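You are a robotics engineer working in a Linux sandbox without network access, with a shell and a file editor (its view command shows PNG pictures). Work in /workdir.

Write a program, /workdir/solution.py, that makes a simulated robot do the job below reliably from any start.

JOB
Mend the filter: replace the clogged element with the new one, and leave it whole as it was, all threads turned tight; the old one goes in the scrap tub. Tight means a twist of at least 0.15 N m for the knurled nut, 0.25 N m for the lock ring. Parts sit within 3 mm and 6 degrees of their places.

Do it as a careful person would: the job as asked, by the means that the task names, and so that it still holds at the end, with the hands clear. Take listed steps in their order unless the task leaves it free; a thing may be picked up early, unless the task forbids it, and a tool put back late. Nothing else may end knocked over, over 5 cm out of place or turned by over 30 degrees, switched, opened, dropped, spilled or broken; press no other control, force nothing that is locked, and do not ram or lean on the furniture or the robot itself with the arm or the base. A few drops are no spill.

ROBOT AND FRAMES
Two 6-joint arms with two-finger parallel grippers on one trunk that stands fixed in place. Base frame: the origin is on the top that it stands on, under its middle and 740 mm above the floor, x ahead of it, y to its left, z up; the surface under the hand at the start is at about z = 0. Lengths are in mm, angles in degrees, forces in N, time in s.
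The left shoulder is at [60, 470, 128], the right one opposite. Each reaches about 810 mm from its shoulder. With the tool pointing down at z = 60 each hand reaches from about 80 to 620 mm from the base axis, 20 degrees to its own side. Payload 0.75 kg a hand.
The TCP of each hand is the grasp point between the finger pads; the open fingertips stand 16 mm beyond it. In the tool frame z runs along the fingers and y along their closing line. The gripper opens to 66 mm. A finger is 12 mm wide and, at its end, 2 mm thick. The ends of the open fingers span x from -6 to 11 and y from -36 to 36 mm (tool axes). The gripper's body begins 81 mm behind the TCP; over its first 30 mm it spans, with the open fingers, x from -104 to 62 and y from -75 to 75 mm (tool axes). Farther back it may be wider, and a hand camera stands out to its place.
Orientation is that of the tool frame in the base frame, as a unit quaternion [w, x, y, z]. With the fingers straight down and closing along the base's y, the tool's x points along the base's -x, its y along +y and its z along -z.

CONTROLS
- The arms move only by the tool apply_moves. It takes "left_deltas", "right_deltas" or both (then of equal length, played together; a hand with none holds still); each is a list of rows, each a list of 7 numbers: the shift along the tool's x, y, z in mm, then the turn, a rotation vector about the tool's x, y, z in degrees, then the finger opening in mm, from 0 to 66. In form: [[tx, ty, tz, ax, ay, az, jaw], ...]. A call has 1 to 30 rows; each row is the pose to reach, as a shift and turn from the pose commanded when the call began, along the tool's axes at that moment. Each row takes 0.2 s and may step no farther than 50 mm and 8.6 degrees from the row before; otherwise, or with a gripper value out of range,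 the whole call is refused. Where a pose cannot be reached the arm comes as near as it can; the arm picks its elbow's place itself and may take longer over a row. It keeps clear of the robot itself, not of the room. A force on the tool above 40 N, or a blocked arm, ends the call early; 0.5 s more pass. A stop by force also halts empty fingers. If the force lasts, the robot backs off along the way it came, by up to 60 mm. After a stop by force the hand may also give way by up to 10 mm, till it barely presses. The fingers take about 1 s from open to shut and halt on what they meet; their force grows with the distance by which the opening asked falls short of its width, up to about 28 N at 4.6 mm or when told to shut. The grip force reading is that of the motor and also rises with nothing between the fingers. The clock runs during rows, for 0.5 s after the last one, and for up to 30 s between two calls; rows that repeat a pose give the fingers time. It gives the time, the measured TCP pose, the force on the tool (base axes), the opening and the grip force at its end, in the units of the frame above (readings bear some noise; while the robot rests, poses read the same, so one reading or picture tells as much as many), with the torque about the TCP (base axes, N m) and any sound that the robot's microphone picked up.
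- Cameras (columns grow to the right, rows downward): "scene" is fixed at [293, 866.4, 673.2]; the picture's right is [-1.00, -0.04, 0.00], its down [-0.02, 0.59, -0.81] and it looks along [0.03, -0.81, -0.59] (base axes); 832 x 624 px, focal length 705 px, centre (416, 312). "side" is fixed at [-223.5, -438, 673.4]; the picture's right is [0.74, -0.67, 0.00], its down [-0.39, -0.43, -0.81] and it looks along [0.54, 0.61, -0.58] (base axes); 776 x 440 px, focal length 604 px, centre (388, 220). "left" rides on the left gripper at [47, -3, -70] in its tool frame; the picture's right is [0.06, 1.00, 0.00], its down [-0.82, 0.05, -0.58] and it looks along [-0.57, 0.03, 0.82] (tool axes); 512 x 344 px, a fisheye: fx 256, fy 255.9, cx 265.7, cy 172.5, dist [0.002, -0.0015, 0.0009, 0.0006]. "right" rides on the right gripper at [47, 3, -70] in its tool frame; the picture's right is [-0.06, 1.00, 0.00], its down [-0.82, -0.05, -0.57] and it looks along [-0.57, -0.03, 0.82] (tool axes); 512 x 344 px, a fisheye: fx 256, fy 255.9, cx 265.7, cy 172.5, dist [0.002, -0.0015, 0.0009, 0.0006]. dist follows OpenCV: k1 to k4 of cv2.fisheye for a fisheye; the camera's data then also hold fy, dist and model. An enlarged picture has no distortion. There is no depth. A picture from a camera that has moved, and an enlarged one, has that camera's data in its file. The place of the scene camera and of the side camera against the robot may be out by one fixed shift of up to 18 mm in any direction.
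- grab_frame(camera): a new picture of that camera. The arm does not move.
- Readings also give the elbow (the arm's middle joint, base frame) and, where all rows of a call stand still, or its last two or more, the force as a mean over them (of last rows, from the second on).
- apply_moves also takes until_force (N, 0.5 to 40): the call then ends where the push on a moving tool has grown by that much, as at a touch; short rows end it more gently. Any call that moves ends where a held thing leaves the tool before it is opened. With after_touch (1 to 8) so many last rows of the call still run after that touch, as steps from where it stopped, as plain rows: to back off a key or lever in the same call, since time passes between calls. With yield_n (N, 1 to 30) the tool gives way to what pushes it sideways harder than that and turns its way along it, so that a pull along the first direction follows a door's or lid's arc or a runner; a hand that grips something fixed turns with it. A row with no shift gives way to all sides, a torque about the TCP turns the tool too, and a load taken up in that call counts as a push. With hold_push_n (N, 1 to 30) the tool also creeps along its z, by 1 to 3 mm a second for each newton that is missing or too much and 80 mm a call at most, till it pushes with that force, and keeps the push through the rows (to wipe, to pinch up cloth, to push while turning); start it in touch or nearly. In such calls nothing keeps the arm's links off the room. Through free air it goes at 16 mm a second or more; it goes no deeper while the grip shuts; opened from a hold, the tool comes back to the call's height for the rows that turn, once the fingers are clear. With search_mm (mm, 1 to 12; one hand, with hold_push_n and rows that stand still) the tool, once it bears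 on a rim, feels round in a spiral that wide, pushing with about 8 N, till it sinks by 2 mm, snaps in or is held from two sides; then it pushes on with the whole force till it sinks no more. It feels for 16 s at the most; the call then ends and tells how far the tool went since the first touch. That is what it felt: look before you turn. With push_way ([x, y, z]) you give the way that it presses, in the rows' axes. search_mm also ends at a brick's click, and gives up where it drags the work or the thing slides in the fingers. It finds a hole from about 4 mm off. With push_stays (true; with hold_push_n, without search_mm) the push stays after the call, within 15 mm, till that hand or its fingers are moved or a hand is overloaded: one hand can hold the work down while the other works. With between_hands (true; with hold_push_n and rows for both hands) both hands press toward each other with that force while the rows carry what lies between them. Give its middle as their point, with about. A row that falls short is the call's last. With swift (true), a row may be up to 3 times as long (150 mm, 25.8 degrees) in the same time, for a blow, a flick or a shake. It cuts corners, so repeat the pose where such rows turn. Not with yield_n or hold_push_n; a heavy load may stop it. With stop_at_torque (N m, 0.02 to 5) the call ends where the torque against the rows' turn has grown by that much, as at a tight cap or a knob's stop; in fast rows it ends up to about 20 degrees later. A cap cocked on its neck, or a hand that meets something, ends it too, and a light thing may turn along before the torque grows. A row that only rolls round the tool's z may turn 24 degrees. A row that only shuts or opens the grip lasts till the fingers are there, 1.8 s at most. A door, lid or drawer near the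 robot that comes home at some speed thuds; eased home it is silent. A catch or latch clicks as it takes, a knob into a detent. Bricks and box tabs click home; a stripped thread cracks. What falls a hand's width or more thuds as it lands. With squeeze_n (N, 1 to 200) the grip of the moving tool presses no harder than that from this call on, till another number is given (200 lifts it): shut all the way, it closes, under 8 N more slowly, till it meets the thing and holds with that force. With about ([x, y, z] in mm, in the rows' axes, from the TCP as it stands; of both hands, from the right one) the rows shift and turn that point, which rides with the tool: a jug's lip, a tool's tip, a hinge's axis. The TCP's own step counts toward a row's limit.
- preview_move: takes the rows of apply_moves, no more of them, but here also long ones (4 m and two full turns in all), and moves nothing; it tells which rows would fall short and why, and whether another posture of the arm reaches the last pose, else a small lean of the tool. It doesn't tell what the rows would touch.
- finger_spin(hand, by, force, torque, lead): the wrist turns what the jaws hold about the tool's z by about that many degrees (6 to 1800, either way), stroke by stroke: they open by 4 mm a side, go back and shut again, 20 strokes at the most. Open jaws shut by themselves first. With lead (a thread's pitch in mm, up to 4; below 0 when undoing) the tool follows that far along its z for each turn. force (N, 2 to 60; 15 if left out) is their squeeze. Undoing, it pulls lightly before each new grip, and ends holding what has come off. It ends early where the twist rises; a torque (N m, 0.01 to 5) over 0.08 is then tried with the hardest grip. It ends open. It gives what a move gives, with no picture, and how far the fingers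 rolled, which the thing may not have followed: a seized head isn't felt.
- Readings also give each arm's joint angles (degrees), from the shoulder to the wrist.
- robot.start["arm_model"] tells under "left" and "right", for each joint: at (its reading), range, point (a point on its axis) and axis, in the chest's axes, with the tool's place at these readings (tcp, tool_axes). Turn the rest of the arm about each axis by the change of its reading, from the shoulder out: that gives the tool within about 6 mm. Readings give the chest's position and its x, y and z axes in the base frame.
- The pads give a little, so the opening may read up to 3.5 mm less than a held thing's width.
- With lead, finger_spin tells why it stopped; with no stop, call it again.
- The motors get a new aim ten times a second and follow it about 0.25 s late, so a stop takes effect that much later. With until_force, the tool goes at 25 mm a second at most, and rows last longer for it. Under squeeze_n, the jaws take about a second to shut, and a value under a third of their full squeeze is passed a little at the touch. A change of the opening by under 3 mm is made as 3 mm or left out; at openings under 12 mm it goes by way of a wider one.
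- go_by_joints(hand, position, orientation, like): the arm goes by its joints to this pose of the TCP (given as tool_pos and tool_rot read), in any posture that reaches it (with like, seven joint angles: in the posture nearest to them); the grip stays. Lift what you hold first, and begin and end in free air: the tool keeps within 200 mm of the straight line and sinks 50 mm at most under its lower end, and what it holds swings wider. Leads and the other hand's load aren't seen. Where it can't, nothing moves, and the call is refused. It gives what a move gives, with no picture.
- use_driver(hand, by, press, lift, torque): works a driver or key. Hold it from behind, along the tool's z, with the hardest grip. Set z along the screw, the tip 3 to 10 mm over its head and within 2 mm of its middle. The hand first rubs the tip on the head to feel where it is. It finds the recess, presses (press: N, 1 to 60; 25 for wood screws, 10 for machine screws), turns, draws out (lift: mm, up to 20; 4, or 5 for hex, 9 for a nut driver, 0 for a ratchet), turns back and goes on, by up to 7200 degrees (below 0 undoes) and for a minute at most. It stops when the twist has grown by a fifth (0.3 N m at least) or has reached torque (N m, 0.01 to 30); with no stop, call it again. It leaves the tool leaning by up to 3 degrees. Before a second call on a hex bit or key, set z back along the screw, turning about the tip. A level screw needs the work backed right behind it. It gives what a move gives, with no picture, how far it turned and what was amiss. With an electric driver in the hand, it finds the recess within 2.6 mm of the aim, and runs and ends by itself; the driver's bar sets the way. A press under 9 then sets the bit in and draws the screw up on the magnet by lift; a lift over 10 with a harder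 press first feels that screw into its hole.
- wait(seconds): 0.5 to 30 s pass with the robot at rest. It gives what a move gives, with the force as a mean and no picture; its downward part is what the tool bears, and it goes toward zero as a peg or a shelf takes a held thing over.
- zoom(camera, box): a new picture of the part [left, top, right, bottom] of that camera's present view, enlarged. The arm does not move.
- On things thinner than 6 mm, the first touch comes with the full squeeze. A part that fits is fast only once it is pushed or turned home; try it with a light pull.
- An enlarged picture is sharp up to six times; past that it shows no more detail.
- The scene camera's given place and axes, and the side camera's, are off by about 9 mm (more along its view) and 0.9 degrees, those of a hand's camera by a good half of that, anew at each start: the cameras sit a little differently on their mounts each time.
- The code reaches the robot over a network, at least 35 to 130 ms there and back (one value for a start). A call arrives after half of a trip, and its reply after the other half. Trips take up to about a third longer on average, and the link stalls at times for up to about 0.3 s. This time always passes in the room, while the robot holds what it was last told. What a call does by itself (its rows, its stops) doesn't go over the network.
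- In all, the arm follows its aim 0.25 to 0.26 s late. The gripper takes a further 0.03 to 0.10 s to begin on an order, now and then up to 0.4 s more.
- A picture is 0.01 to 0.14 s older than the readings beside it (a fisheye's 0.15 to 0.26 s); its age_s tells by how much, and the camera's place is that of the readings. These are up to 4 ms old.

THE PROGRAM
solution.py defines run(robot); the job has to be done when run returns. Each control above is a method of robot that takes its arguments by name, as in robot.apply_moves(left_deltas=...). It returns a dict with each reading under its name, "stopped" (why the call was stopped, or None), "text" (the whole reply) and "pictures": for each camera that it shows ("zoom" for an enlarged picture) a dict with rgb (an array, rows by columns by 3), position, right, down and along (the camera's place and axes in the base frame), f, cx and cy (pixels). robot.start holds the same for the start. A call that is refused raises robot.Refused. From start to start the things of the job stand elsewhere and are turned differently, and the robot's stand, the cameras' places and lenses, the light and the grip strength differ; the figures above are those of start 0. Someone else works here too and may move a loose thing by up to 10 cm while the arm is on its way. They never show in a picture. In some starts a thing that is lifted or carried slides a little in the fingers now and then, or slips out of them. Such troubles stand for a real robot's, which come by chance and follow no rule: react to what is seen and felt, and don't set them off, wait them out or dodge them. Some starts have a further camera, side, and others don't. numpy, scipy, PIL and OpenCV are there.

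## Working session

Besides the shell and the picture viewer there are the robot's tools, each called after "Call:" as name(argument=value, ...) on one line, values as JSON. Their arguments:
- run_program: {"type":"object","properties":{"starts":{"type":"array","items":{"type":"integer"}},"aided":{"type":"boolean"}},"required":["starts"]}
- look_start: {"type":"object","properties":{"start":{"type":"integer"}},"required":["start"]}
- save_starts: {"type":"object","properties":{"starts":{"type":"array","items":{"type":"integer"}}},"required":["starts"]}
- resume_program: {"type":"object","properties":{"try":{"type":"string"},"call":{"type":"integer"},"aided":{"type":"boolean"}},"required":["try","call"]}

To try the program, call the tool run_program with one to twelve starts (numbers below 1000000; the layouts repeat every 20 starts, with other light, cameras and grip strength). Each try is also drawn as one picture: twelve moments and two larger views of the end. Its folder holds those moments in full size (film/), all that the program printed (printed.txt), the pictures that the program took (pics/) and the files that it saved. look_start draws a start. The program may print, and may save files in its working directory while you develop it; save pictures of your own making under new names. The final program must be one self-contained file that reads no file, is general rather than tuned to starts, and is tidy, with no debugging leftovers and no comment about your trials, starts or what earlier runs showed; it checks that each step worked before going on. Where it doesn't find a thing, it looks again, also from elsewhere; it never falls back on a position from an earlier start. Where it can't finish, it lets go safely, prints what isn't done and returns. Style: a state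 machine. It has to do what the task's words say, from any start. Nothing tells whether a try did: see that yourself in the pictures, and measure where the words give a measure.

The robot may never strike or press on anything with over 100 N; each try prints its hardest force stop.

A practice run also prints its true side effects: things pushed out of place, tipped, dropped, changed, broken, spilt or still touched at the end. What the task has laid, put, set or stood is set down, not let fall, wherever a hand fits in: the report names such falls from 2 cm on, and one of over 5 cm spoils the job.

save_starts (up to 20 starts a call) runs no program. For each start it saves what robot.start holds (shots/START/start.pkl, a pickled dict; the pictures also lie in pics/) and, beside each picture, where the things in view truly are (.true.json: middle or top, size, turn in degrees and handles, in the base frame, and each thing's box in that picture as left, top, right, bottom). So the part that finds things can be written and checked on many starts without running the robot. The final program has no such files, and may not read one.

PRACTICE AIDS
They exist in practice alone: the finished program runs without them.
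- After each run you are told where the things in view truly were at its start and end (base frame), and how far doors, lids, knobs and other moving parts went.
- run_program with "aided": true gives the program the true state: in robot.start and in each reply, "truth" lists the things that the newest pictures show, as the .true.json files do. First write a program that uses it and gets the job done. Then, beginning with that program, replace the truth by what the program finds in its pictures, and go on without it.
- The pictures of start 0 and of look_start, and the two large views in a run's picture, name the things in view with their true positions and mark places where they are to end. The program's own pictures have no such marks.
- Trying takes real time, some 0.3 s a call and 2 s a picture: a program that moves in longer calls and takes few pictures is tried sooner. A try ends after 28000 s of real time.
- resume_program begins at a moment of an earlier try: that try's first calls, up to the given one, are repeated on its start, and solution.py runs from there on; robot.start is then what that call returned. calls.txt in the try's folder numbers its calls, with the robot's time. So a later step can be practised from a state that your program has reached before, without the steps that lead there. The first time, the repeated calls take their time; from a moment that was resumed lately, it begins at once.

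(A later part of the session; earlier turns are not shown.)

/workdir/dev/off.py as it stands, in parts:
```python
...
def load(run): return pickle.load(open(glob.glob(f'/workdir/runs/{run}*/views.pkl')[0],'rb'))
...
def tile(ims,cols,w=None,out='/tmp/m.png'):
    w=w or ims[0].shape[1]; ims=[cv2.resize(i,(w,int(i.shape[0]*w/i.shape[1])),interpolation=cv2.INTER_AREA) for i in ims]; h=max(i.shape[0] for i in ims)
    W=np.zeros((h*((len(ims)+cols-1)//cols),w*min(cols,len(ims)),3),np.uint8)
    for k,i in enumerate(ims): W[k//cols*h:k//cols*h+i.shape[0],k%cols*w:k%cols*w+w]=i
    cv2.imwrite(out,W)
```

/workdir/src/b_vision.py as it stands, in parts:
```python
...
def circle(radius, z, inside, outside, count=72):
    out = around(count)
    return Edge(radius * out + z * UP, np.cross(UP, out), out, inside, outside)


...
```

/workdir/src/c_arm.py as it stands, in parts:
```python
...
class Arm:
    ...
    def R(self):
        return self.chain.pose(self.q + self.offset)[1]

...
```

```bash
cd /workdir && ls runs/017_start4 runs/016_start4 && cat runs/017_start4/log.txt | cut -c1-260 | tail -120 && python3 - <<'E'
exec(open('dev/off.py').read())
V=load('017')
tile([cv2.putText(e['rgb'][...,::-1].copy(),e['tag'],(5,20),0,.7,(255,255,255),2) for e in V],5,380)
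E
```

```text
runs/016_start4:
bowloff.pkl
calls.txt
film
film.png
log.txt
pics
printed.txt
ringfree.pkl
solution.py
v001_first.png
v002_second.png
v003_third.png
v004_fingers.png
v005_oblique.png
v006_tilted.png
v007_work.png
v008_bowl_held.png
v009_bowl_low.png
v010_bowl_zoom.png
v011_bowl_parked.png
v012_stack.png
v013_nut.png
v014_nut2.png
views.pkl

runs/017_start4:
apart.pkl
calls.txt
film
film.png
log.txt
pics
printed.txt
solution.py
v001_nut.png
v002_nut_held.png
v003_nut_low.png
v004_nut_parked.png
v005_baffle_stack.png
v006_baffle_held.png
v007_baffle_low.png
v008_baffle_parked.png
v009_seal_stack.png
v010_seal_held.png
v011_seal_low.png
v012_seal_parked.png
v013_old_stack.png
v014_old_held.png
v015_old_low.png
v016_old_parked.png
v017_bare.png
v018_bare_side.png
views.pkl
 348    settle True 2s [ 0.61  0.04 -1.14] [ 0.12 -0.07  0.56] bias [ 0.05  0.18 -0.09 -0.2  -0.1   0.16]
 353 grip           t=382 p=[322.39  52.07 156.05] dp=[ 0.11  0.03 -1.45] dR=[ 0.07 -0.17  0.28] q6=-152.9 F=[ 4.1 -5.   2.3] M=[ 0.17 -0.02  0.06] gap=22.7 gf=18.7  
 354   0            t=383 p=[322.29  52.07 156.05] dp=[ 0.01  0.03 -1.45] dR=[ 0.06 -0.17 -0.25] q6=-152.4 F=[-2.8  5.4 -1. ] M=[-0.16 -0.04 -0.02] gap=22.5 gf=18.8  
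 355   1            t=384 p=[322.19  52.17 156.04] dp=[-0.09  0.14 -1.46] dR=[ 0.08 -0.07 -0.41] q6=-151.6 F=[-3.1  3.2  0. ] M=[-0.06 -0.1  -0.08] gap=22.5 gf=18.8  
 355   2            t=385 p=[322.19  52.06 156.05] dp=[-0.09  0.04 -1.45] dR=[ 0.18 -0.1  -0.35] q6=-150.5 F=[-2.4  2.9 -1.1] M=[-0.12 -0.06 -0.15] gap=22.5 gf=18.7  
 356   3            t=386 p=[322.19  52.06 156.05] dp=[-0.09  0.04 -1.45] dR=[ 0.17 -0.1  -0.19] q6=-149.4 F=[-2.   3.8  0.1] M=[-0.14  0.01 -0.14] gap=22.5 gf=18.3  
 357   4            t=387 p=[322.19  52.06 156.05] dp=[-0.09  0.04 -1.45] dR=[ 0.16 -0.1  -0.46] q6=-148.7 F=[ 2.3 -3.2  2.5] M=[ 0.    0.19 -0.18] gap=22.5 gf=18.1  
 358   5            t=389 p=[322.19  52.06 156.05] dp=[-0.09  0.04 -1.45] dR=[ 0.14 -0.1  -0.41] q6=-147.6 F=[-1.2  4.7  0.5] M=[-0.2   0.04 -0.2 ] gap=22.5 gf=17.8  
 360   6            t=390 p=[322.19  52.06 156.15] dp=[-0.09  0.04 -1.35] dR=[ 0.24 -0.13 -0.24] q6=-146.4 F=[-3.3  6.  -0.2] M=[-0.21  0.   -0.18] gap=22.4 gf=18.7  
 360   7            t=391 p=[322.19  51.96 156.05] dp=[-0.09 -0.06 -1.45] dR=[ 0.23 -0.13 -0.54] q6=-145.7 F=[ 2.3 -3.3  2.1] M=[ 0.09  0.14 -0.19] gap=22.4 gf=18.1  
 361   8            t=392 p=[322.19  51.96 156.05] dp=[-0.09 -0.06 -1.45] dR=[ 0.22 -0.13 -0.37] q6=-144.5 F=[ 2.5 -2.7  2.2] M=[ 0.03  0.18 -0.16] gap=22.4 gf=17.6  
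 363   9            t=393 p=[322.19  51.96 156.05] dp=[-0.09 -0.06 -1.45] dR=[ 0.21 -0.13 -0.43] q6=-143.6 F=[ 2.7 -4.5  3.2] M=[ 0.29 -0.06 -0.15] gap=22.4 gf=18.0  
 365     truth knurled nut ([320.0, 50.0, 145.0], 'yaw', -85.0, 'tilt', 0, [139.0, 152.0])
 368 stroke 0       t=396 p=[322.38  52.17 157.14] dp=[ 0.1   0.07 -0.36] dR=[ 0.12 -0.04 -0.52] q6=146.2 F=[-2.   6.3  0.2] M=[-0.05 -0.23 -0.1 ] gap=22.4 gf=18.1  
 369     truth knurled nut ([320.0, 50.0, 146.0], 'yaw', -155.0, 'tilt', 0, [140.0, 153.0])
 371 rise 0.07742259945953833
 375 back           t=405 p=[322.89  52.36 155.36] dp=[ 0.63  0.39 -2.64] dR=[ 0.42 -0.16  0.76] q6=-152.4 F=[-0.3  0.4 -1.3] M=[-0.04  0.04  0.06] gap=36.4 gf=0.0  
 377    settle True 6s [ 0.63  0.39 -2.64] [ 0.72 -0.51  0.55] bias [ 0.09  0.09 -0.05 -0.2  -0.1  -0.05]
 380 grip           t=414 p=[323.19  51.56 158.56] dp=[ 0.92 -0.41  0.56] dR=[-0.07 -0.25 -0.07] q6=-153.3 F=[ 1.7 -2.6 -0.1] M=[ 0.05  0.04 -0.03] gap=23.7 gf=19.3  
 384 stroke 1       t=418 p=[322.28  50.86 159.36] dp=[ 0.01 -1.17  1.36] dR=[-0.29 -0.28 -0.51] q6=146.3 F=[-1.   1.6  0. ] M=[-0.05 -0.1  -0.09] gap=23.4 gf=18.6  
 386     truth knurled nut ([320.0, 50.0, 147.0], 'yaw', 147.0, 'tilt', 0, [140.0, 153.0])
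 387 rise 2.0850003743515515
 390 back           t=427 p=[321.99  51.76 161.96] dp=[-0.27 -0.21  2.96] dR=[-0.22 -0.33  0.05] q6=-153.1 F=[-2.7  1.7 -0.7] M=[-0.01  0.03  0.09] gap=35.6 gf=0.0  
 392    settle True 5s [-0.27 -0.21  2.96] [-0.37  0.7  -0.55] bias [ 0.07  0.13 -0.07 -0.2   0.01 -0.05]
 395 grip           t=435 p=[322.39  52.27 158.44] dp=[ 0.13  0.3  -0.56] dR=[-0.01 -0.03 -0.07] q6=-153.4 F=[ 0.1 -0.8 -0.3] M=[-0.15  0.02 -0.03] gap=23.9 gf=18.5  
 402 stroke 2       t=440 p=[322.19  51.96 159.35] dp=[-0.09 -0.07  0.35] dR=[ 0.04 -0.12 -0.35] q6=146.5 F=[ 1.7 -0.8 -0.5] M=[-0.07  0.11 -0.06] gap=23.9 gf=19.0  
 404     truth knurled nut ([320.0, 50.0, 148.0], 'yaw', 98.0, 'tilt', 0, [141.0, 154.0])
 405 rise 0.8867449871415545
 411 back           t=448 p=[322.49  52.66 162.36] dp=[0.23 0.69 2.36] dR=[ 0.03 -0.28  0.42] q6=-152.8 F=[-0.5  0.7 -0.7] M=[0.05 0.07 0.04] gap=36.0 gf=0.0  
 412    settle True 3s [0.23 0.69 2.36] [ 0.03  0.59 -0.24] bias [ 0.07  0.12 -0.09 -0.2   0.01 -0.16]
 416 grip           t=454 p=[321.39  52.66 159.64] dp=[-0.87  0.7  -0.36] dR=[ 0.25  0.02 -0.42] q6=-153.6 F=[ 2.3 -2.3  1.1] M=[0.04 0.17 0.  ] gap=23.8 gf=19.8  
 422 stroke 3       t=459 p=[322.29  52.77 160.64] dp=[0.02 0.74 0.64] dR=[ 0.2   0.04 -0.34] q6=146.4 F=[-1.3  2.3  0.9] M=[-0.11  0.06 -0.06] gap=23.7 gf=18.9  
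 423     truth knurled nut ([320.0, 50.0, 149.0], 'yaw', 37.0, 'tilt', 0, [142.0, 155.0])
 424 rise 0.2752964304278862
 429 back           t=468 p=[322.59  51.76 160.65] dp=[ 0.33 -0.21 -0.35] dR=[ 0.07 -0.17  0.05] q6=-153.2 F=[ 1.4 -1.9  0.4] M=[0.06 0.06 0.04] gap=35.7 gf=0.1  
 429    settle True 0s [ 0.33 -0.21 -0.35] [ 0.33 -0.21 -0.35] bias [ 0.07  0.12 -0.09 -0.2   0.01 -0.16]
 431 grip           t=470 p=[322.29  52.06 160.75] dp=[ 0.03  0.09 -0.25] dR=[ 0.21 -0.09  0.06] q6=-153.1 F=[ 2.2 -1.8  1.5] M=[ 0.17  0.12 -0.04] gap=22.5 gf=18.1  
 438 stroke 4       t=474 p=[322.09  52.06 161.43] dp=[-0.18  0.03  0.43] dR=[ 0.04  0.04 -0.33] q6=146.4 F=[ 3.4 -6.5  3.2] M=[ 0.08  0.24 -0.07] gap=22.5 gf=17.7  
 439     truth knurled nut ([320.0, 50.0, 150.0], 'yaw', -24.0, 'tilt', 0, [143.0, 156.0])
 441 rise 0.0920366412203748
 446 back           t=483 p=[322.6   52.76 163.27] dp=[0.34 0.79 1.27] dR=[ 0.15 -0.31 -0.05] q6=-153.3 F=[-0.7  2.2  0.1] M=[-0.02 -0.04  0.06] gap=35.6 gf=0.0  
 452    settle True 8s [0.34 0.79 1.27] [ 0.73 -0.22  0.27] bias [ 0.06  0.12 -0.08 -0.2   0.01 -0.16]
 455 grip           t=494 p=[322.49  52.06 162.23] dp=[0.23 0.09 0.23] dR=[ 0.14  0.05 -0.15] q6=-153.4 F=[ 1.8 -3.2  1. ] M=[0.11 0.14 0.03] gap=23.9 gf=18.9  
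 462 stroke 5       t=499 p=[322.19  52.06 162.94] dp=[-0.08  0.03  0.94] dR=[ 0.12 -0.04 -0.65] q6=146.1 F=[ 0.3  0.6 -0.7] M=[ 0.02  0.16 -0.04] gap=23.9 gf=19.1  
 463     truth knurled nut ([320.0, 50.0, 150.0], 'yaw', -83.0, 'tilt', 0, [144.0, 157.0])
 464 rise 0.09736651856457001
 469 back           t=507 p=[322.99  51.95 162.06] dp=[ 0.73 -0.01  0.06] dR=[ 0.18 -0.21  0.2 ] q6=-153.0 F=[ 0.5 -2.   0.1] M=[-0.09 -0.01  0.05] gap=36.0 gf=0.1  
 469    settle True 0s [ 0.73 -0.01  0.06] [ 0.73 -0.01  0.06] bias [ 0.06  0.12 -0.08 -0.2   0.01 -0.16]
 471 grip           t=510 p=[322.39  52.16 162.05] dp=[0.13 0.19 0.05] dR=[ 0.21 -0.09 -0.16] q6=-153.4 F=[ 1.6 -1.2  1.4] M=[0.07 0.12 0.  ] gap=23.8 gf=17.3  
 476 stroke 6       t=514 p=[322.39  52.26 162.74] dp=[0.12 0.23 0.74] dR=[ 0.12 -0.04 -0.49] q6=146.3 F=[-1.7  1.8  0.6] M=[-0.04  0.12 -0.09] gap=23.7 gf=19.8  
 478     truth knurled nut ([320.0, 50.0, 151.0], 'yaw', -145.0, 'tilt', 0, [145.0, 158.0])
 479 rise 2.0963110149884017
 484 back           t=524 p=[322.7   52.45 162.56] dp=[ 0.44  0.49 -0.44] dR=[ 0.29 -0.24  0.32] q6=-152.9 F=[-2.5  2.8 -2.8] M=[-0.07  0.01  0.07] gap=36.4 gf=0.1  
 484    settle True 0s [ 0.44  0.49 -0.44] [ 0.44  0.49 -0.44] bias [ 0.06  0.12 -0.08 -0.2   0.01 -0.16]
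 486 grip           t=526 p=[322.99  51.66 162.55] dp=[ 0.73 -0.31 -0.45] dR=[ 0.07 -0.17 -0.05] q6=-153.3 F=[-0.1  0.4  1.2] M=[-0.15  0.04 -0.03] gap=23.7 gf=19.1  
 491 stroke 7       t=531 p=[322.78  50.65 165.26] dp=[ 0.51 -1.38  2.26] dR=[-0.29 -0.28 -0.48] q6=146.3 F=[ 1.5 -3.9  0.5] M=[ 0.01  0.04 -0.1 ] gap=23.2 gf=18.2  
 493     truth knurled nut ([321.0, 50.0, 154.0], 'yaw', 149.0, 'tilt', 0, [147.0, 161.0])
 494 rise 6.687587543306535
 497     truth knurled nut ([320.0, 51.0, 179.0], 'yaw', 149.0, 'tilt', 0, [172.0, 186.0])
 518 down           t=553 p=[300.06 249.15  17.51] dp=[ 0.07 -0.86  1.01] dR=[-0.01 -0.12 -0.31] q6=-3.4 F=[-0.7  0.4  3.3] M=[-0.04  0.09 -0.04] gap=23.2 gf=17.8  
 524     truth knurled nut ([299.0, 246.0, 7.0], 'yaw', 15.0, 'tilt', 0, [0.0, 13.0])
 524     truth baffle disc ([321.0, 50.0, 133.0], 'yaw', -93.0, 'tilt', 0, [127.0, 139.0])
 524     truth end seal None
 524     truth clogged element ([320.0, 50.0, 100.0], 'yaw', -90.0, 'tilt', 0, [82.0, 118.0])
 535    settle True 5s [0.9  0.68 4.17] [ 0.1  -0.02 -0.34] bias [ 0.06 -0.04  0.19 -0.2  -0.16 -0.16]
 538 grip baffle    t=578 p=[324.36  49.26 144.47] dp=[ 0.5  -0.23 -0.03] dR=[ 0.06 -0.35 -0.2 ] q6=-3.3 F=[-0.6  0.6 -0.2] M=[ 0.04 -0.01 -0.03] gap=33.9 gf=9.6  
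 540 up             t=580 p=[324.37  48.75 153.27] dp=[ 0.51 -0.74 -1.23] dR=[ 0.06 -0.35 -0.15] q6=-3.3 F=[ 4.8 -6.3  4.4] M=[ 0.12  0.04 -0.01] gap=33.9 gf=9.6  
 541     truth baffle disc ([321.0, 49.0, 142.0], 'yaw', -93.0, 'tilt', 0, [136.0, 148.0])
 542 up             t=581 p=[323.79  48.51 179.86] dp=[-0.08 -0.98  2.36] dR=[-0.14 -0.23 -0.02] q6=-3.2 F=[ 1.9 -4.6  2.4] M=[0.06 0.07 0.03] gap=33.9 gf=9.5  
 544     truth baffle disc ([320.0, 49.0, 167.0], 'yaw', -93.0, 'tilt', 0, [161.0, 173.0])
 556 down           t=592 p=[241.17 237.32  17.08] dp=[-0.68 -0.32  1.58] dR=[-0.14 -0.11 -0.54] q6=-3.7 F=[-0.6 -1.2  3.2] M=[ 0.03 -0.01  0.04] gap=33.9 gf=9.9  
 561     truth knurled nut ([299.0, 246.0, 7.0], 'yaw', 15.0, 'tilt', 0, [0.0, 13.0])
 561     truth baffle disc ([237.0, 238.0, 6.0], 'yaw', -88.0, 'tilt', 0, [0.0, 12.0])
 561     truth end seal ([320.0, 50.0, 123.0], 'yaw', -90.0, 'tilt', 0, [118.0, 127.0])
 561     truth clogged element ([320.0, 50.0, 100.0], 'yaw', -90.0, 'tilt', 0, [82.0, 118.0])
 574    settle True 5s [ 0.88 -1.03 -0.12] [-0.12  0.29 -0.56] bias [ 0.06 -0.15  0.24 -0.2  -0.05 -0.16]
 578 grip seal      t=617 p=[323.75  49.88 135.74] dp=[-0.12  0.39 -0.26] dR=[ 0.14  0.01 -0.23] q6=-3.5 F=[ 0.3 -1.3  0. ] M=[0.05 0.08 0.01] gap=25.8 gf=10.3  
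 579 up             t=619 p=[323.87  49.87 147.56] dp=[0.   0.37 1.56] dR=[ 0.18 -0.15 -0.18] q6=-3.4 F=[0.4 0.5 0.2] M=[ 0.06  0.04 -0.01] gap=25.8 gf=9.5  
 581     truth end seal ([320.0, 49.0, 134.0], 'yaw', -90.0, 'tilt', 0, [130.0, 139.0])
 583 up             t=621 p=[324.29  48.72 179.37] dp=[ 0.42 -0.78  1.37] dR=[-0.19 -0.33 -0.19] q6=-3.4 F=[ 3.5 -5.5  2. ] M=[ 0.02  0.08 -0.04] gap=25.8 gf=9.8  
 584     truth end seal ([321.0, 49.0, 166.0], 'yaw', -90.0, 'tilt', 1, [162.0, 171.0])
 597 down           t=633 p=[181.37 228.89  17.35] dp=[0.03 1.57 1.35] dR=[ 0.14 -0.08 -0.27] q6=-3.5 F=[-1.   1.2  0.3] M=[0.   0.04 0.02] gap=25.8 gf=9.5  
 601     truth knurled nut ([299.0, 246.0, 7.0], 'yaw', 15.0, 'tilt', 0, [0.0, 13.0])
 601     truth baffle disc ([237.0, 238.0, 6.0], 'yaw', -88.0, 'tilt', 0, [0.0, 12.0])
 601     truth end seal ([178.0, 228.0, 5.0], 'yaw', -95.0, 'tilt', 0, [0.0, 9.0])
 601     truth clogged element ([320.0, 50.0, 100.0], 'yaw', -90.0, 'tilt', 0, [82.0, 118.0])
 615    settle True 7s [0.63 1.2  0.86] [-0.27 -0.21 -0.34] bias [ 0.1  -0.02  0.14 -0.2  -0.05 -0.16]
 618 grip old       t=660 p=[323.5   49.87 112.28] dp=[-0.36  0.38  0.28] dR=[ 0.27 -0.19 -0.34] q6=-3.4 F=[-2.1  3.4  0. ] M=[-0.07 -0.04 -0.03] gap=26.6 gf=9.8  
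 620 up             t=662 p=[323.52  49.18 121.66] dp=[-0.35 -0.31 -0.34] dR=[-0.08 -0.12 -0.3 ] q6=-3.5 F=[ 1.3 -3.6 -0.5] M=[0.05 0.02 0.02] gap=26.6 gf=9.4  
 621     truth clogged element ([320.0, 50.0, 110.0], 'yaw', -90.0, 'tilt', 0, [92.0, 128.0])
 624 up             t=666 p=[323.89  50.69 193.37] dp=[0.02 1.2  3.37] dR=[ 0.12 -0.24 -0.11] q6=-3.4 F=[-4.4  7.7 -2.6] M=[-0.11  0.01 -0.06] gap=26.6 gf=10.2  
 625     truth clogged element ([320.0, 51.0, 182.0], 'yaw', -89.0, 'tilt', 0, [163.0, 200.0])
 637 down           t=676 p=[202.18 148.7   29.8 ] dp=[0.98 1.44 1.8 ] dR=[ 0.13 -0.03 -0.15] q6=-3.5 F=[0.7 0.3 2.4] M=[ 0.07 -0.05  0.01] gap=26.6 gf=10.3  
 642     truth knurled nut ([299.0, 246.0, 7.0], 'yaw', 15.0, 'tilt', 0, [0.0, 13.0])
 642     truth baffle disc ([237.0, 238.0, 6.0], 'yaw', -88.0, 'tilt', 0, [0.0, 12.0])
 642     truth end seal ([178.0, 228.0, 5.0], 'yaw', -95.0, 'tilt', 0, [0.0, 9.0])
 642     truth clogged element ([199.0, 150.0, 18.0], 'yaw', -98.0, 'tilt', 0, [0.0, 36.0])
 656 CHECKPOINT apart call 427
```

View /tmp/m.png

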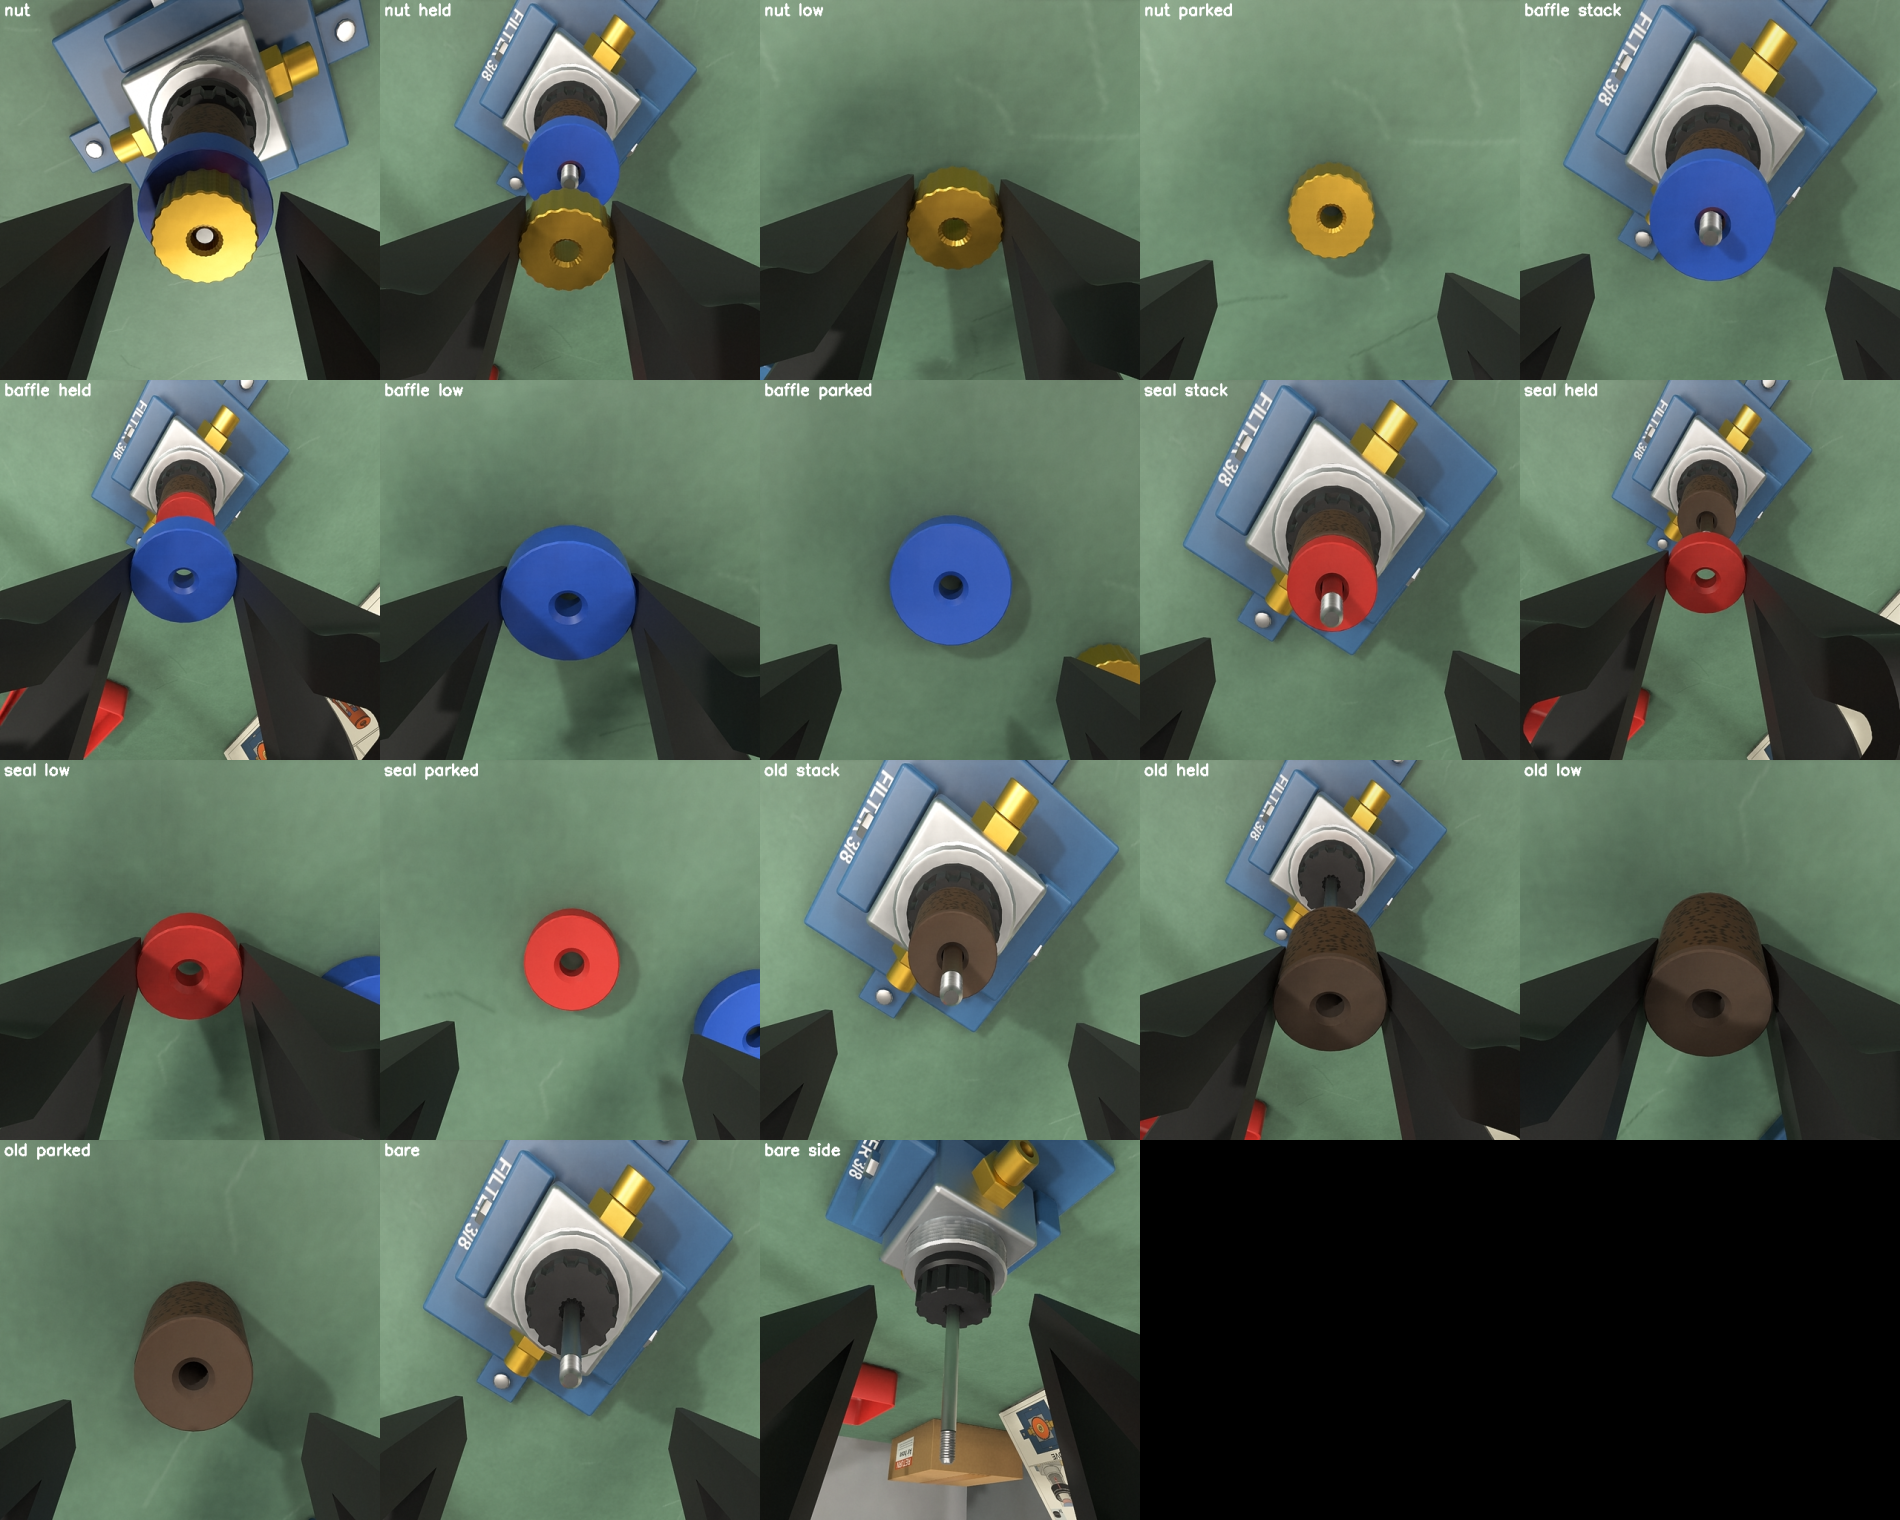

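```bash
cd /workdir && python3 - <<'E'
exec(open('dev/off.py').read())
V=load('016')
tile([cv2.putText(e['rgb'][...,::-1].copy(),e['tag'],(5,20),0,.7,(255,255,255),2) for e in V[:12]],4,470)
E
```

```text
(no output)
```

View /tmp/m.png

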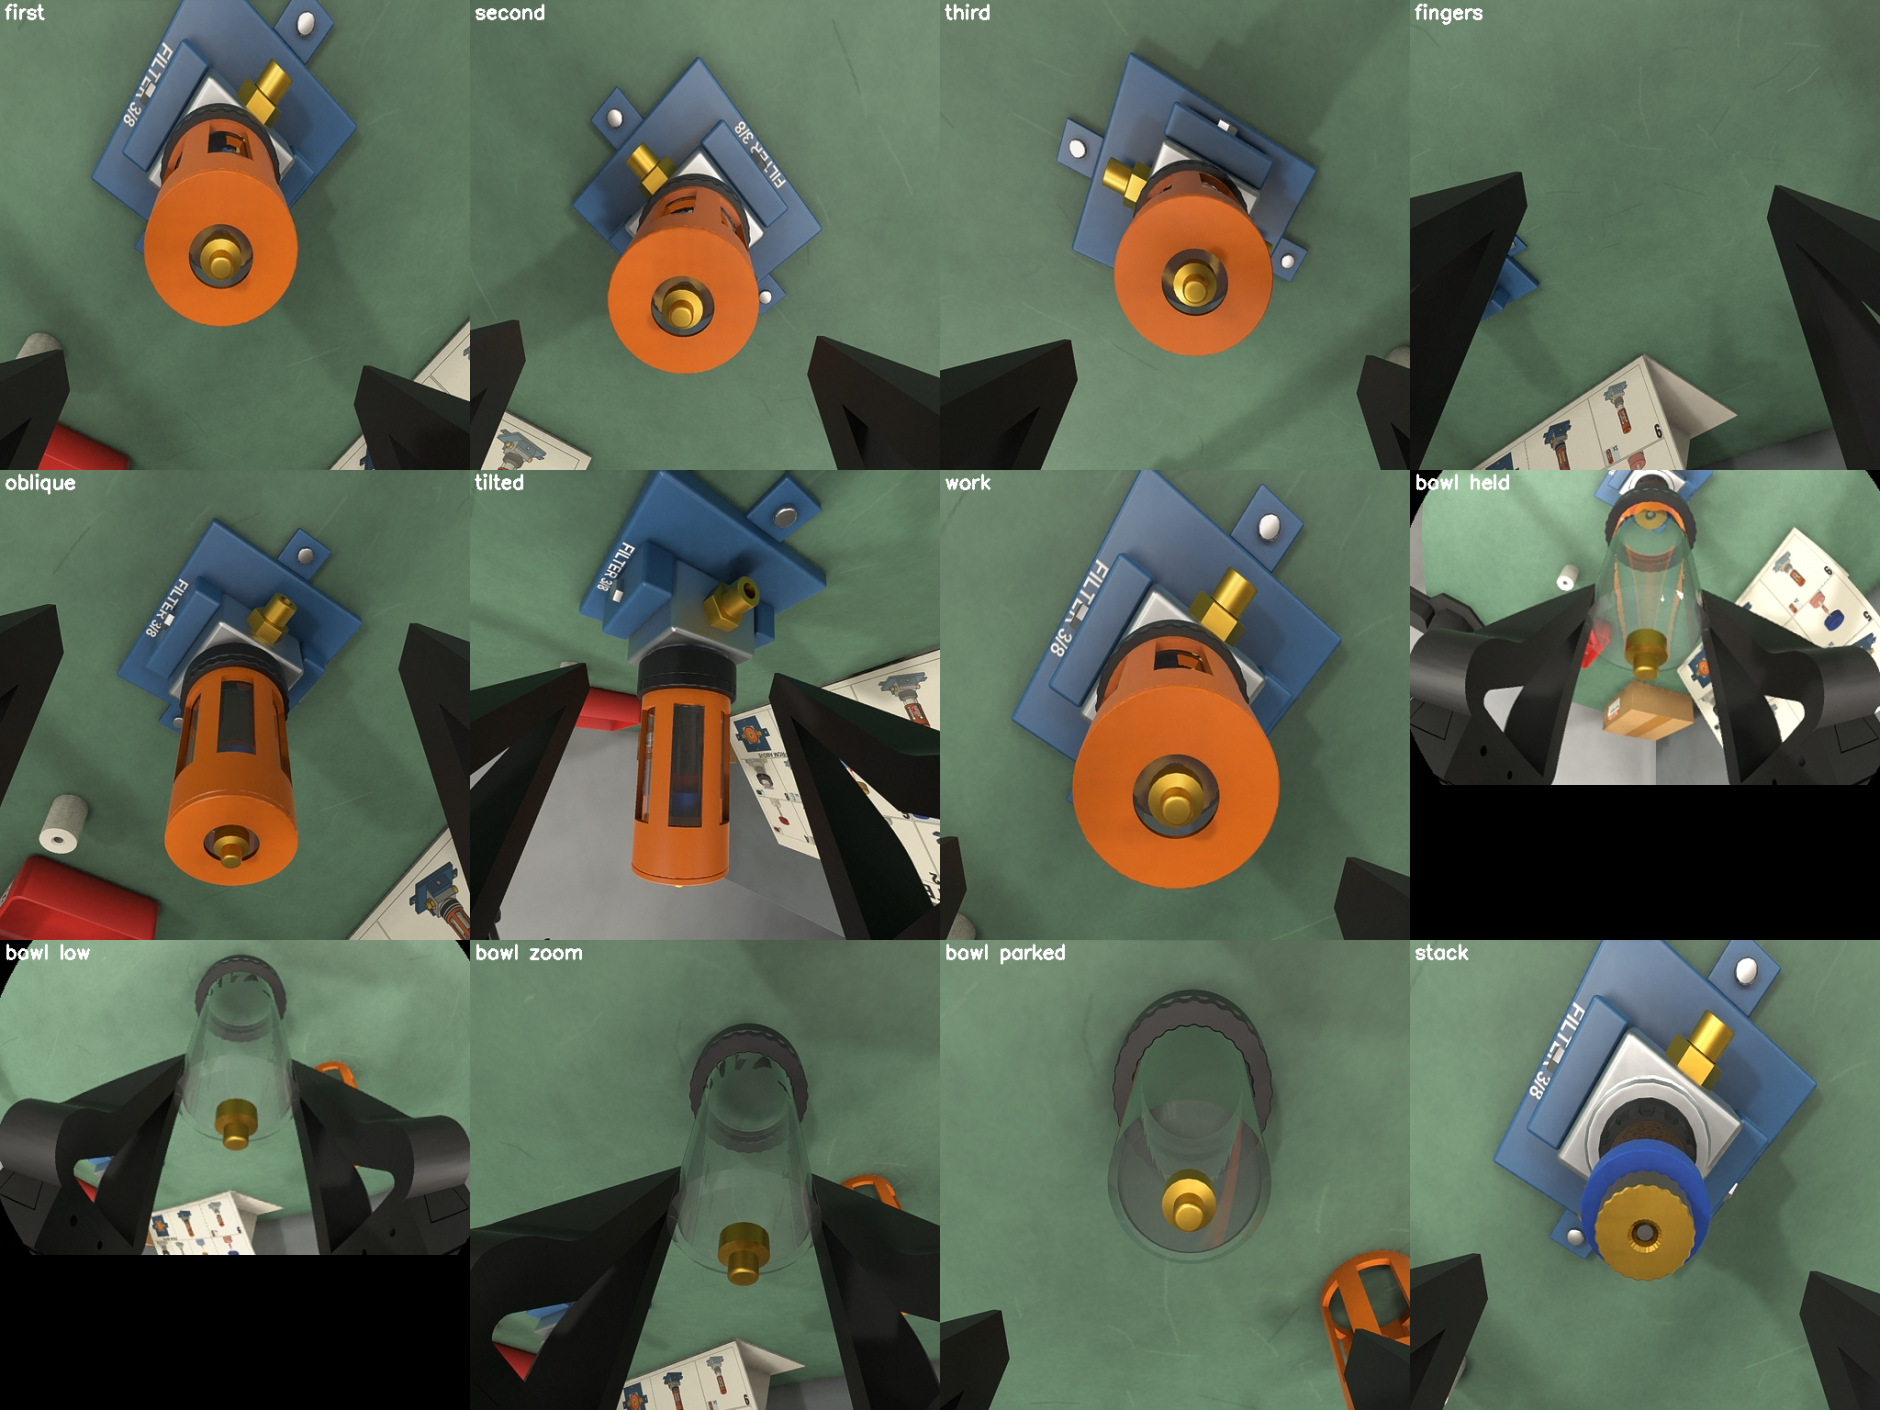

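View /workdir/runs/017_start4/film.png

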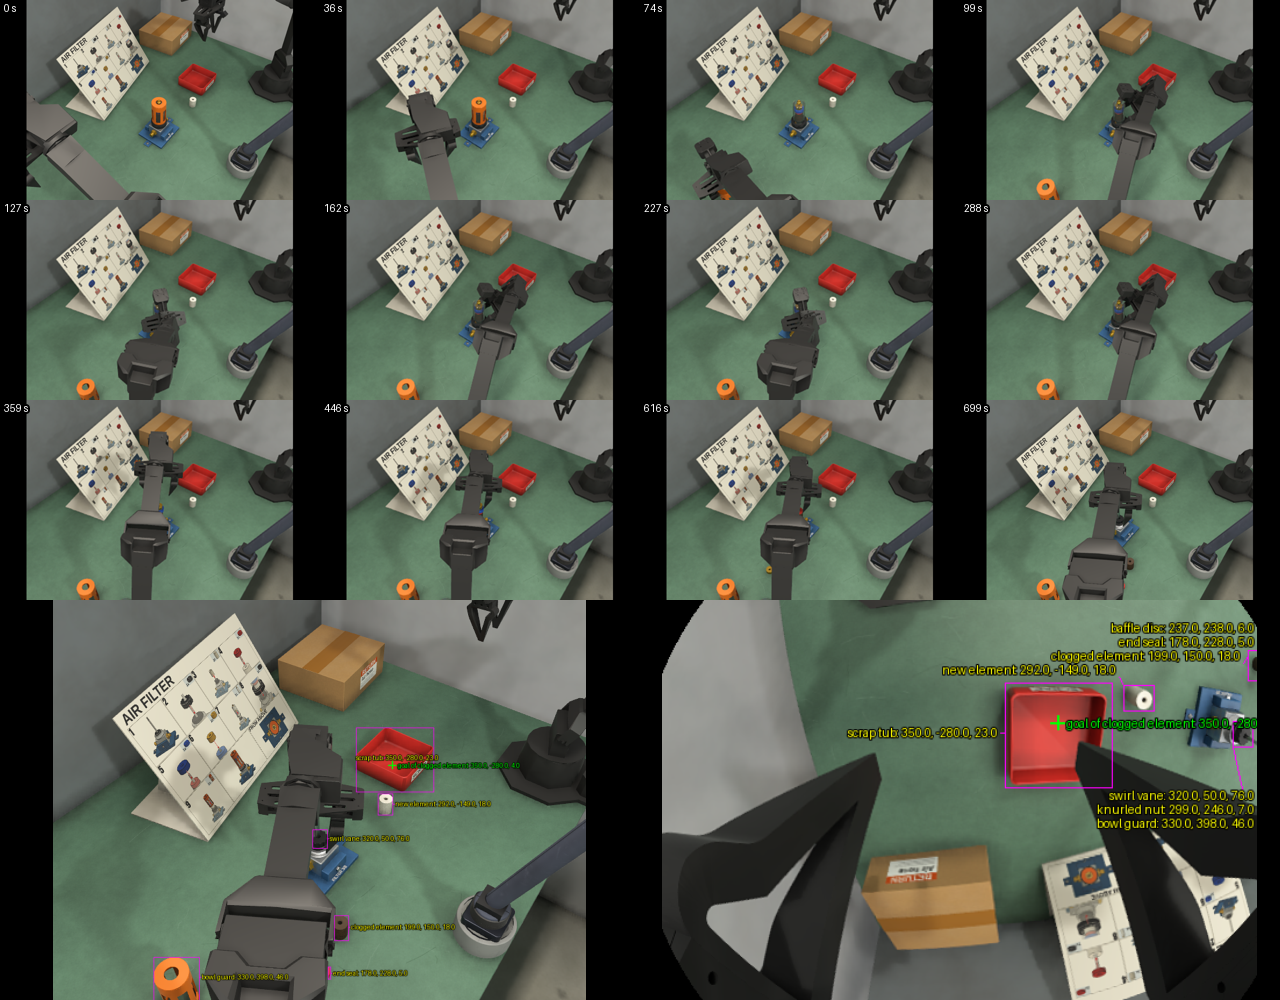

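```bash
cd /workdir && python3 - <<'E'
import json,glob,numpy as np,cv2
ims=[]
for s in range(20):
    T={}
    for f in glob.glob(f'shots/{s}/**/*.true.json',recursive=True):
        d=json.load(open(f))
        d=d if isinstance(d,list) else d.get('things',d)
        for t in d:
            if isinstance(t,dict) and 'centre' in t: T[t['name']]=t
    if s==0: print(T.keys()); print(T['leaflet']); print(T['scrap tub'])
    im=np.full((400,440,3),255,np.uint8)
    P=lambda x,y:(int(220-y*0.4),int(360-x*0.4))
    for n,t in T.items():
        c=np.array(t['centre'][:2]);sz=t['size'];a=np.radians(t['yaw'] or 0);R=np.array([[np.cos(a),-np.sin(a)],[np.sin(a),np.cos(a)]])
        pts=np.array([P(*(c+R@[i*sz[0]/2,j*sz[1]/2])) for i,j in((1,1),(1,-1),(-1,-1),(-1,1))])
        col={'scrap tub':(0,0,255),'leaflet':(0,150,0),'new element':(255,0,255)}.get(n,(100,100,100))
        cv2.polylines(im,[pts],True,col,1)
    for y in (470,-470): cv2.circle(im,P(60,y),int(560*.4),(220,200,160),1); cv2.circle(im,P(60,y),30,(0,0,0),1)
    cv2.putText(im,str(s),(5,20),0,.7,(0,0,0),2); cv2.rectangle(im,(0,0),(439,399),(0,0,0))
    ims.append(im)
    g=lambda n:(T[n]['centre'][:2],T[n]['yaw']) if n in T else None
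    d=lambda n:[int(np.hypot(T[n]['centre'][0]-60,T[n]['centre'][1]-y)) for y in(470,-470)] if n in T else None
    print(s,g('lock ring'),'new',g('new element'),d('new element'),'tub',g('scrap tub'),d('scrap tub'),'leaf',g('leaflet'))
cv2.imwrite('/tmp/m.png',np.vstack([np.hstack(ims[i*5:i*5+5]) for i in range(4)]))
E
```

```text
dict_keys(['swirl vane', 'new element', 'end seal', 'baffle disc', 'clear filter bowl', 'knurled nut', 'lock ring', 'bowl guard', 'clogged element', 'scrap tub', 'leaflet'])
{'name': 'leaflet', 'centre': [584.0, 282.0, 133.0], 'size': [420.0, 193.0, 265.0], 'yaw': -106.0, 'tilt': 0, 'foot_top_z': [0.0, 265.0], 'box': [193, 155, 418, 351]}
{'name': 'scrap tub', 'centre': [350.0, -180.0, 23.0], 'size': [130.0, 130.0, 45.0], 'yaw': -90.0, 'tilt': 0, 'foot_top_z': [0.0, 45.0], 'box': [36, 65, 128, 157]}
0 ([320.0, 150.0], -90.0) new ([428.0, -16.0], 24.0) [609, 584] tub ([350.0, -180.0], -90.0) [711, 410] leaf ([584.0, 282.0], -106.0)
1 ([320.0, 150.0], -90.0) new ([502.0, 22.0], -47.0) [629, 661] tub None None leaf ([648.0, 140.0], -90.0)
2 ([320.0, 50.0], -90.0) new ([342.0, -95.0], -78.0) [631, 469] tub ([212.0, -105.0], 136.0) [594, 395] leaf ([534.0, -73.0], -91.0)
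3 ([270.0, 100.0], -90.0) new ([158.0, 20.0], 154.0) [460, 499] tub ([290.0, -96.0], -95.0) [610, 439] leaf ([561.0, 122.0], -70.0)
4 ([320.0, 50.0], -90.0) new ([292.0, -149.0], -142.0) [661, 396] tub ([350.0, -280.0], -90.0) [804, 346] leaf None
5 ([270.0, 150.0], -90.0) new ([329.0, -39.0], -111.0) [575, 508] tub ([214.0, -9.0], -86.0) [503, 486] leaf ([549.0, 222.0], -107.0)
6 ([320.0, 150.0], -90.0) new ([247.0, -110.0], 129.0) [609, 405] tub ([350.0, -180.0], -90.0) [711, 410] leaf ([585.0, 54.0], -79.0)
7 ([270.0, 150.0], -90.0) new ([136.0, 17.0], 59.0) [459, 492] tub ([352.0, 4.0], -166.0) [549, 556] leaf ([615.0, 255.0], -81.0)
8 ([320.0, 50.0], -90.0) new ([267.0, -33.0], 105.0) [543, 483] tub ([388.0, -167.0], -151.0) [716, 446] leaf ([634.0, 45.0], -94.0)
9 ([270.0, 150.0], -90.0) new ([263.0, 0.0], 100.0) [511, 511] tub ([300.0, -180.0], -90.0) [692, 376] leaf ([574.0, 88.0], -80.0)
10 ([320.0, 150.0], -90.0) new ([282.0, -29.0], -33.0) [546, 493] tub ([350.0, -180.0], -90.0) [711, 410] leaf ([579.0, 191.0], -76.0)
11 ([320.0, 150.0], -90.0) new ([265.0, 27.0], 149.0) [488, 537] tub ([350.0, -180.0], -90.0) [711, 410] leaf ([546.0, 264.0], -85.0)
12 ([270.0, 100.0], -90.0) new ([370.0, 173.0], 83.0) [429, 713] tub ([201.0, -57.0], 154.0) [545, 436] leaf ([566.0, 185.0], -75.0)
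13 ([270.0, 150.0], -90.0) new ([135.0, 49.0], 116.0) [427, 524] tub ([300.0, -180.0], -90.0) [692, 376] leaf ([550.0, 267.0], -88.0)
14 ([270.0, 100.0], -90.0) new ([329.0, -30.0], 122.0) [567, 515] tub ([183.0, -118.0], 142.0) [600, 372] leaf ([597.0, 28.0], -110.0)
15 ([320.0, 150.0], -90.0) new ([486.0, 180.0], -153.0) [515, 777] tub ([350.0, -180.0], -90.0) [711, 410] leaf ([625.0, 76.0], -91.0)
16 ([320.0, 150.0], -90.0) new ([240.0, 38.0], -169.0) [468, 538] tub ([329.0, -103.0], -135.0) [633, 455] leaf ([609.0, 274.0], -88.0)
17 ([320.0, 150.0], -90.0) new ([431.0, 98.0], 100.0) [525, 678] tub ([350.0, -180.0], -90.0) [711, 410] leaf None
18 ([270.0, 100.0], -90.0) new ([130.0, 49.0], -108.0) [426, 523] tub ([317.0, -119.0], 74.0) [642, 435] leaf ([613.0, 43.0], -86.0)
19 ([320.0, 50.0], -90.0) new ([424.0, -18.0], -178.0) [608, 580] tub ([216.0, -83.0], -179.0) [574, 417] leaf ([624.0, 33.0], -98.0)
```

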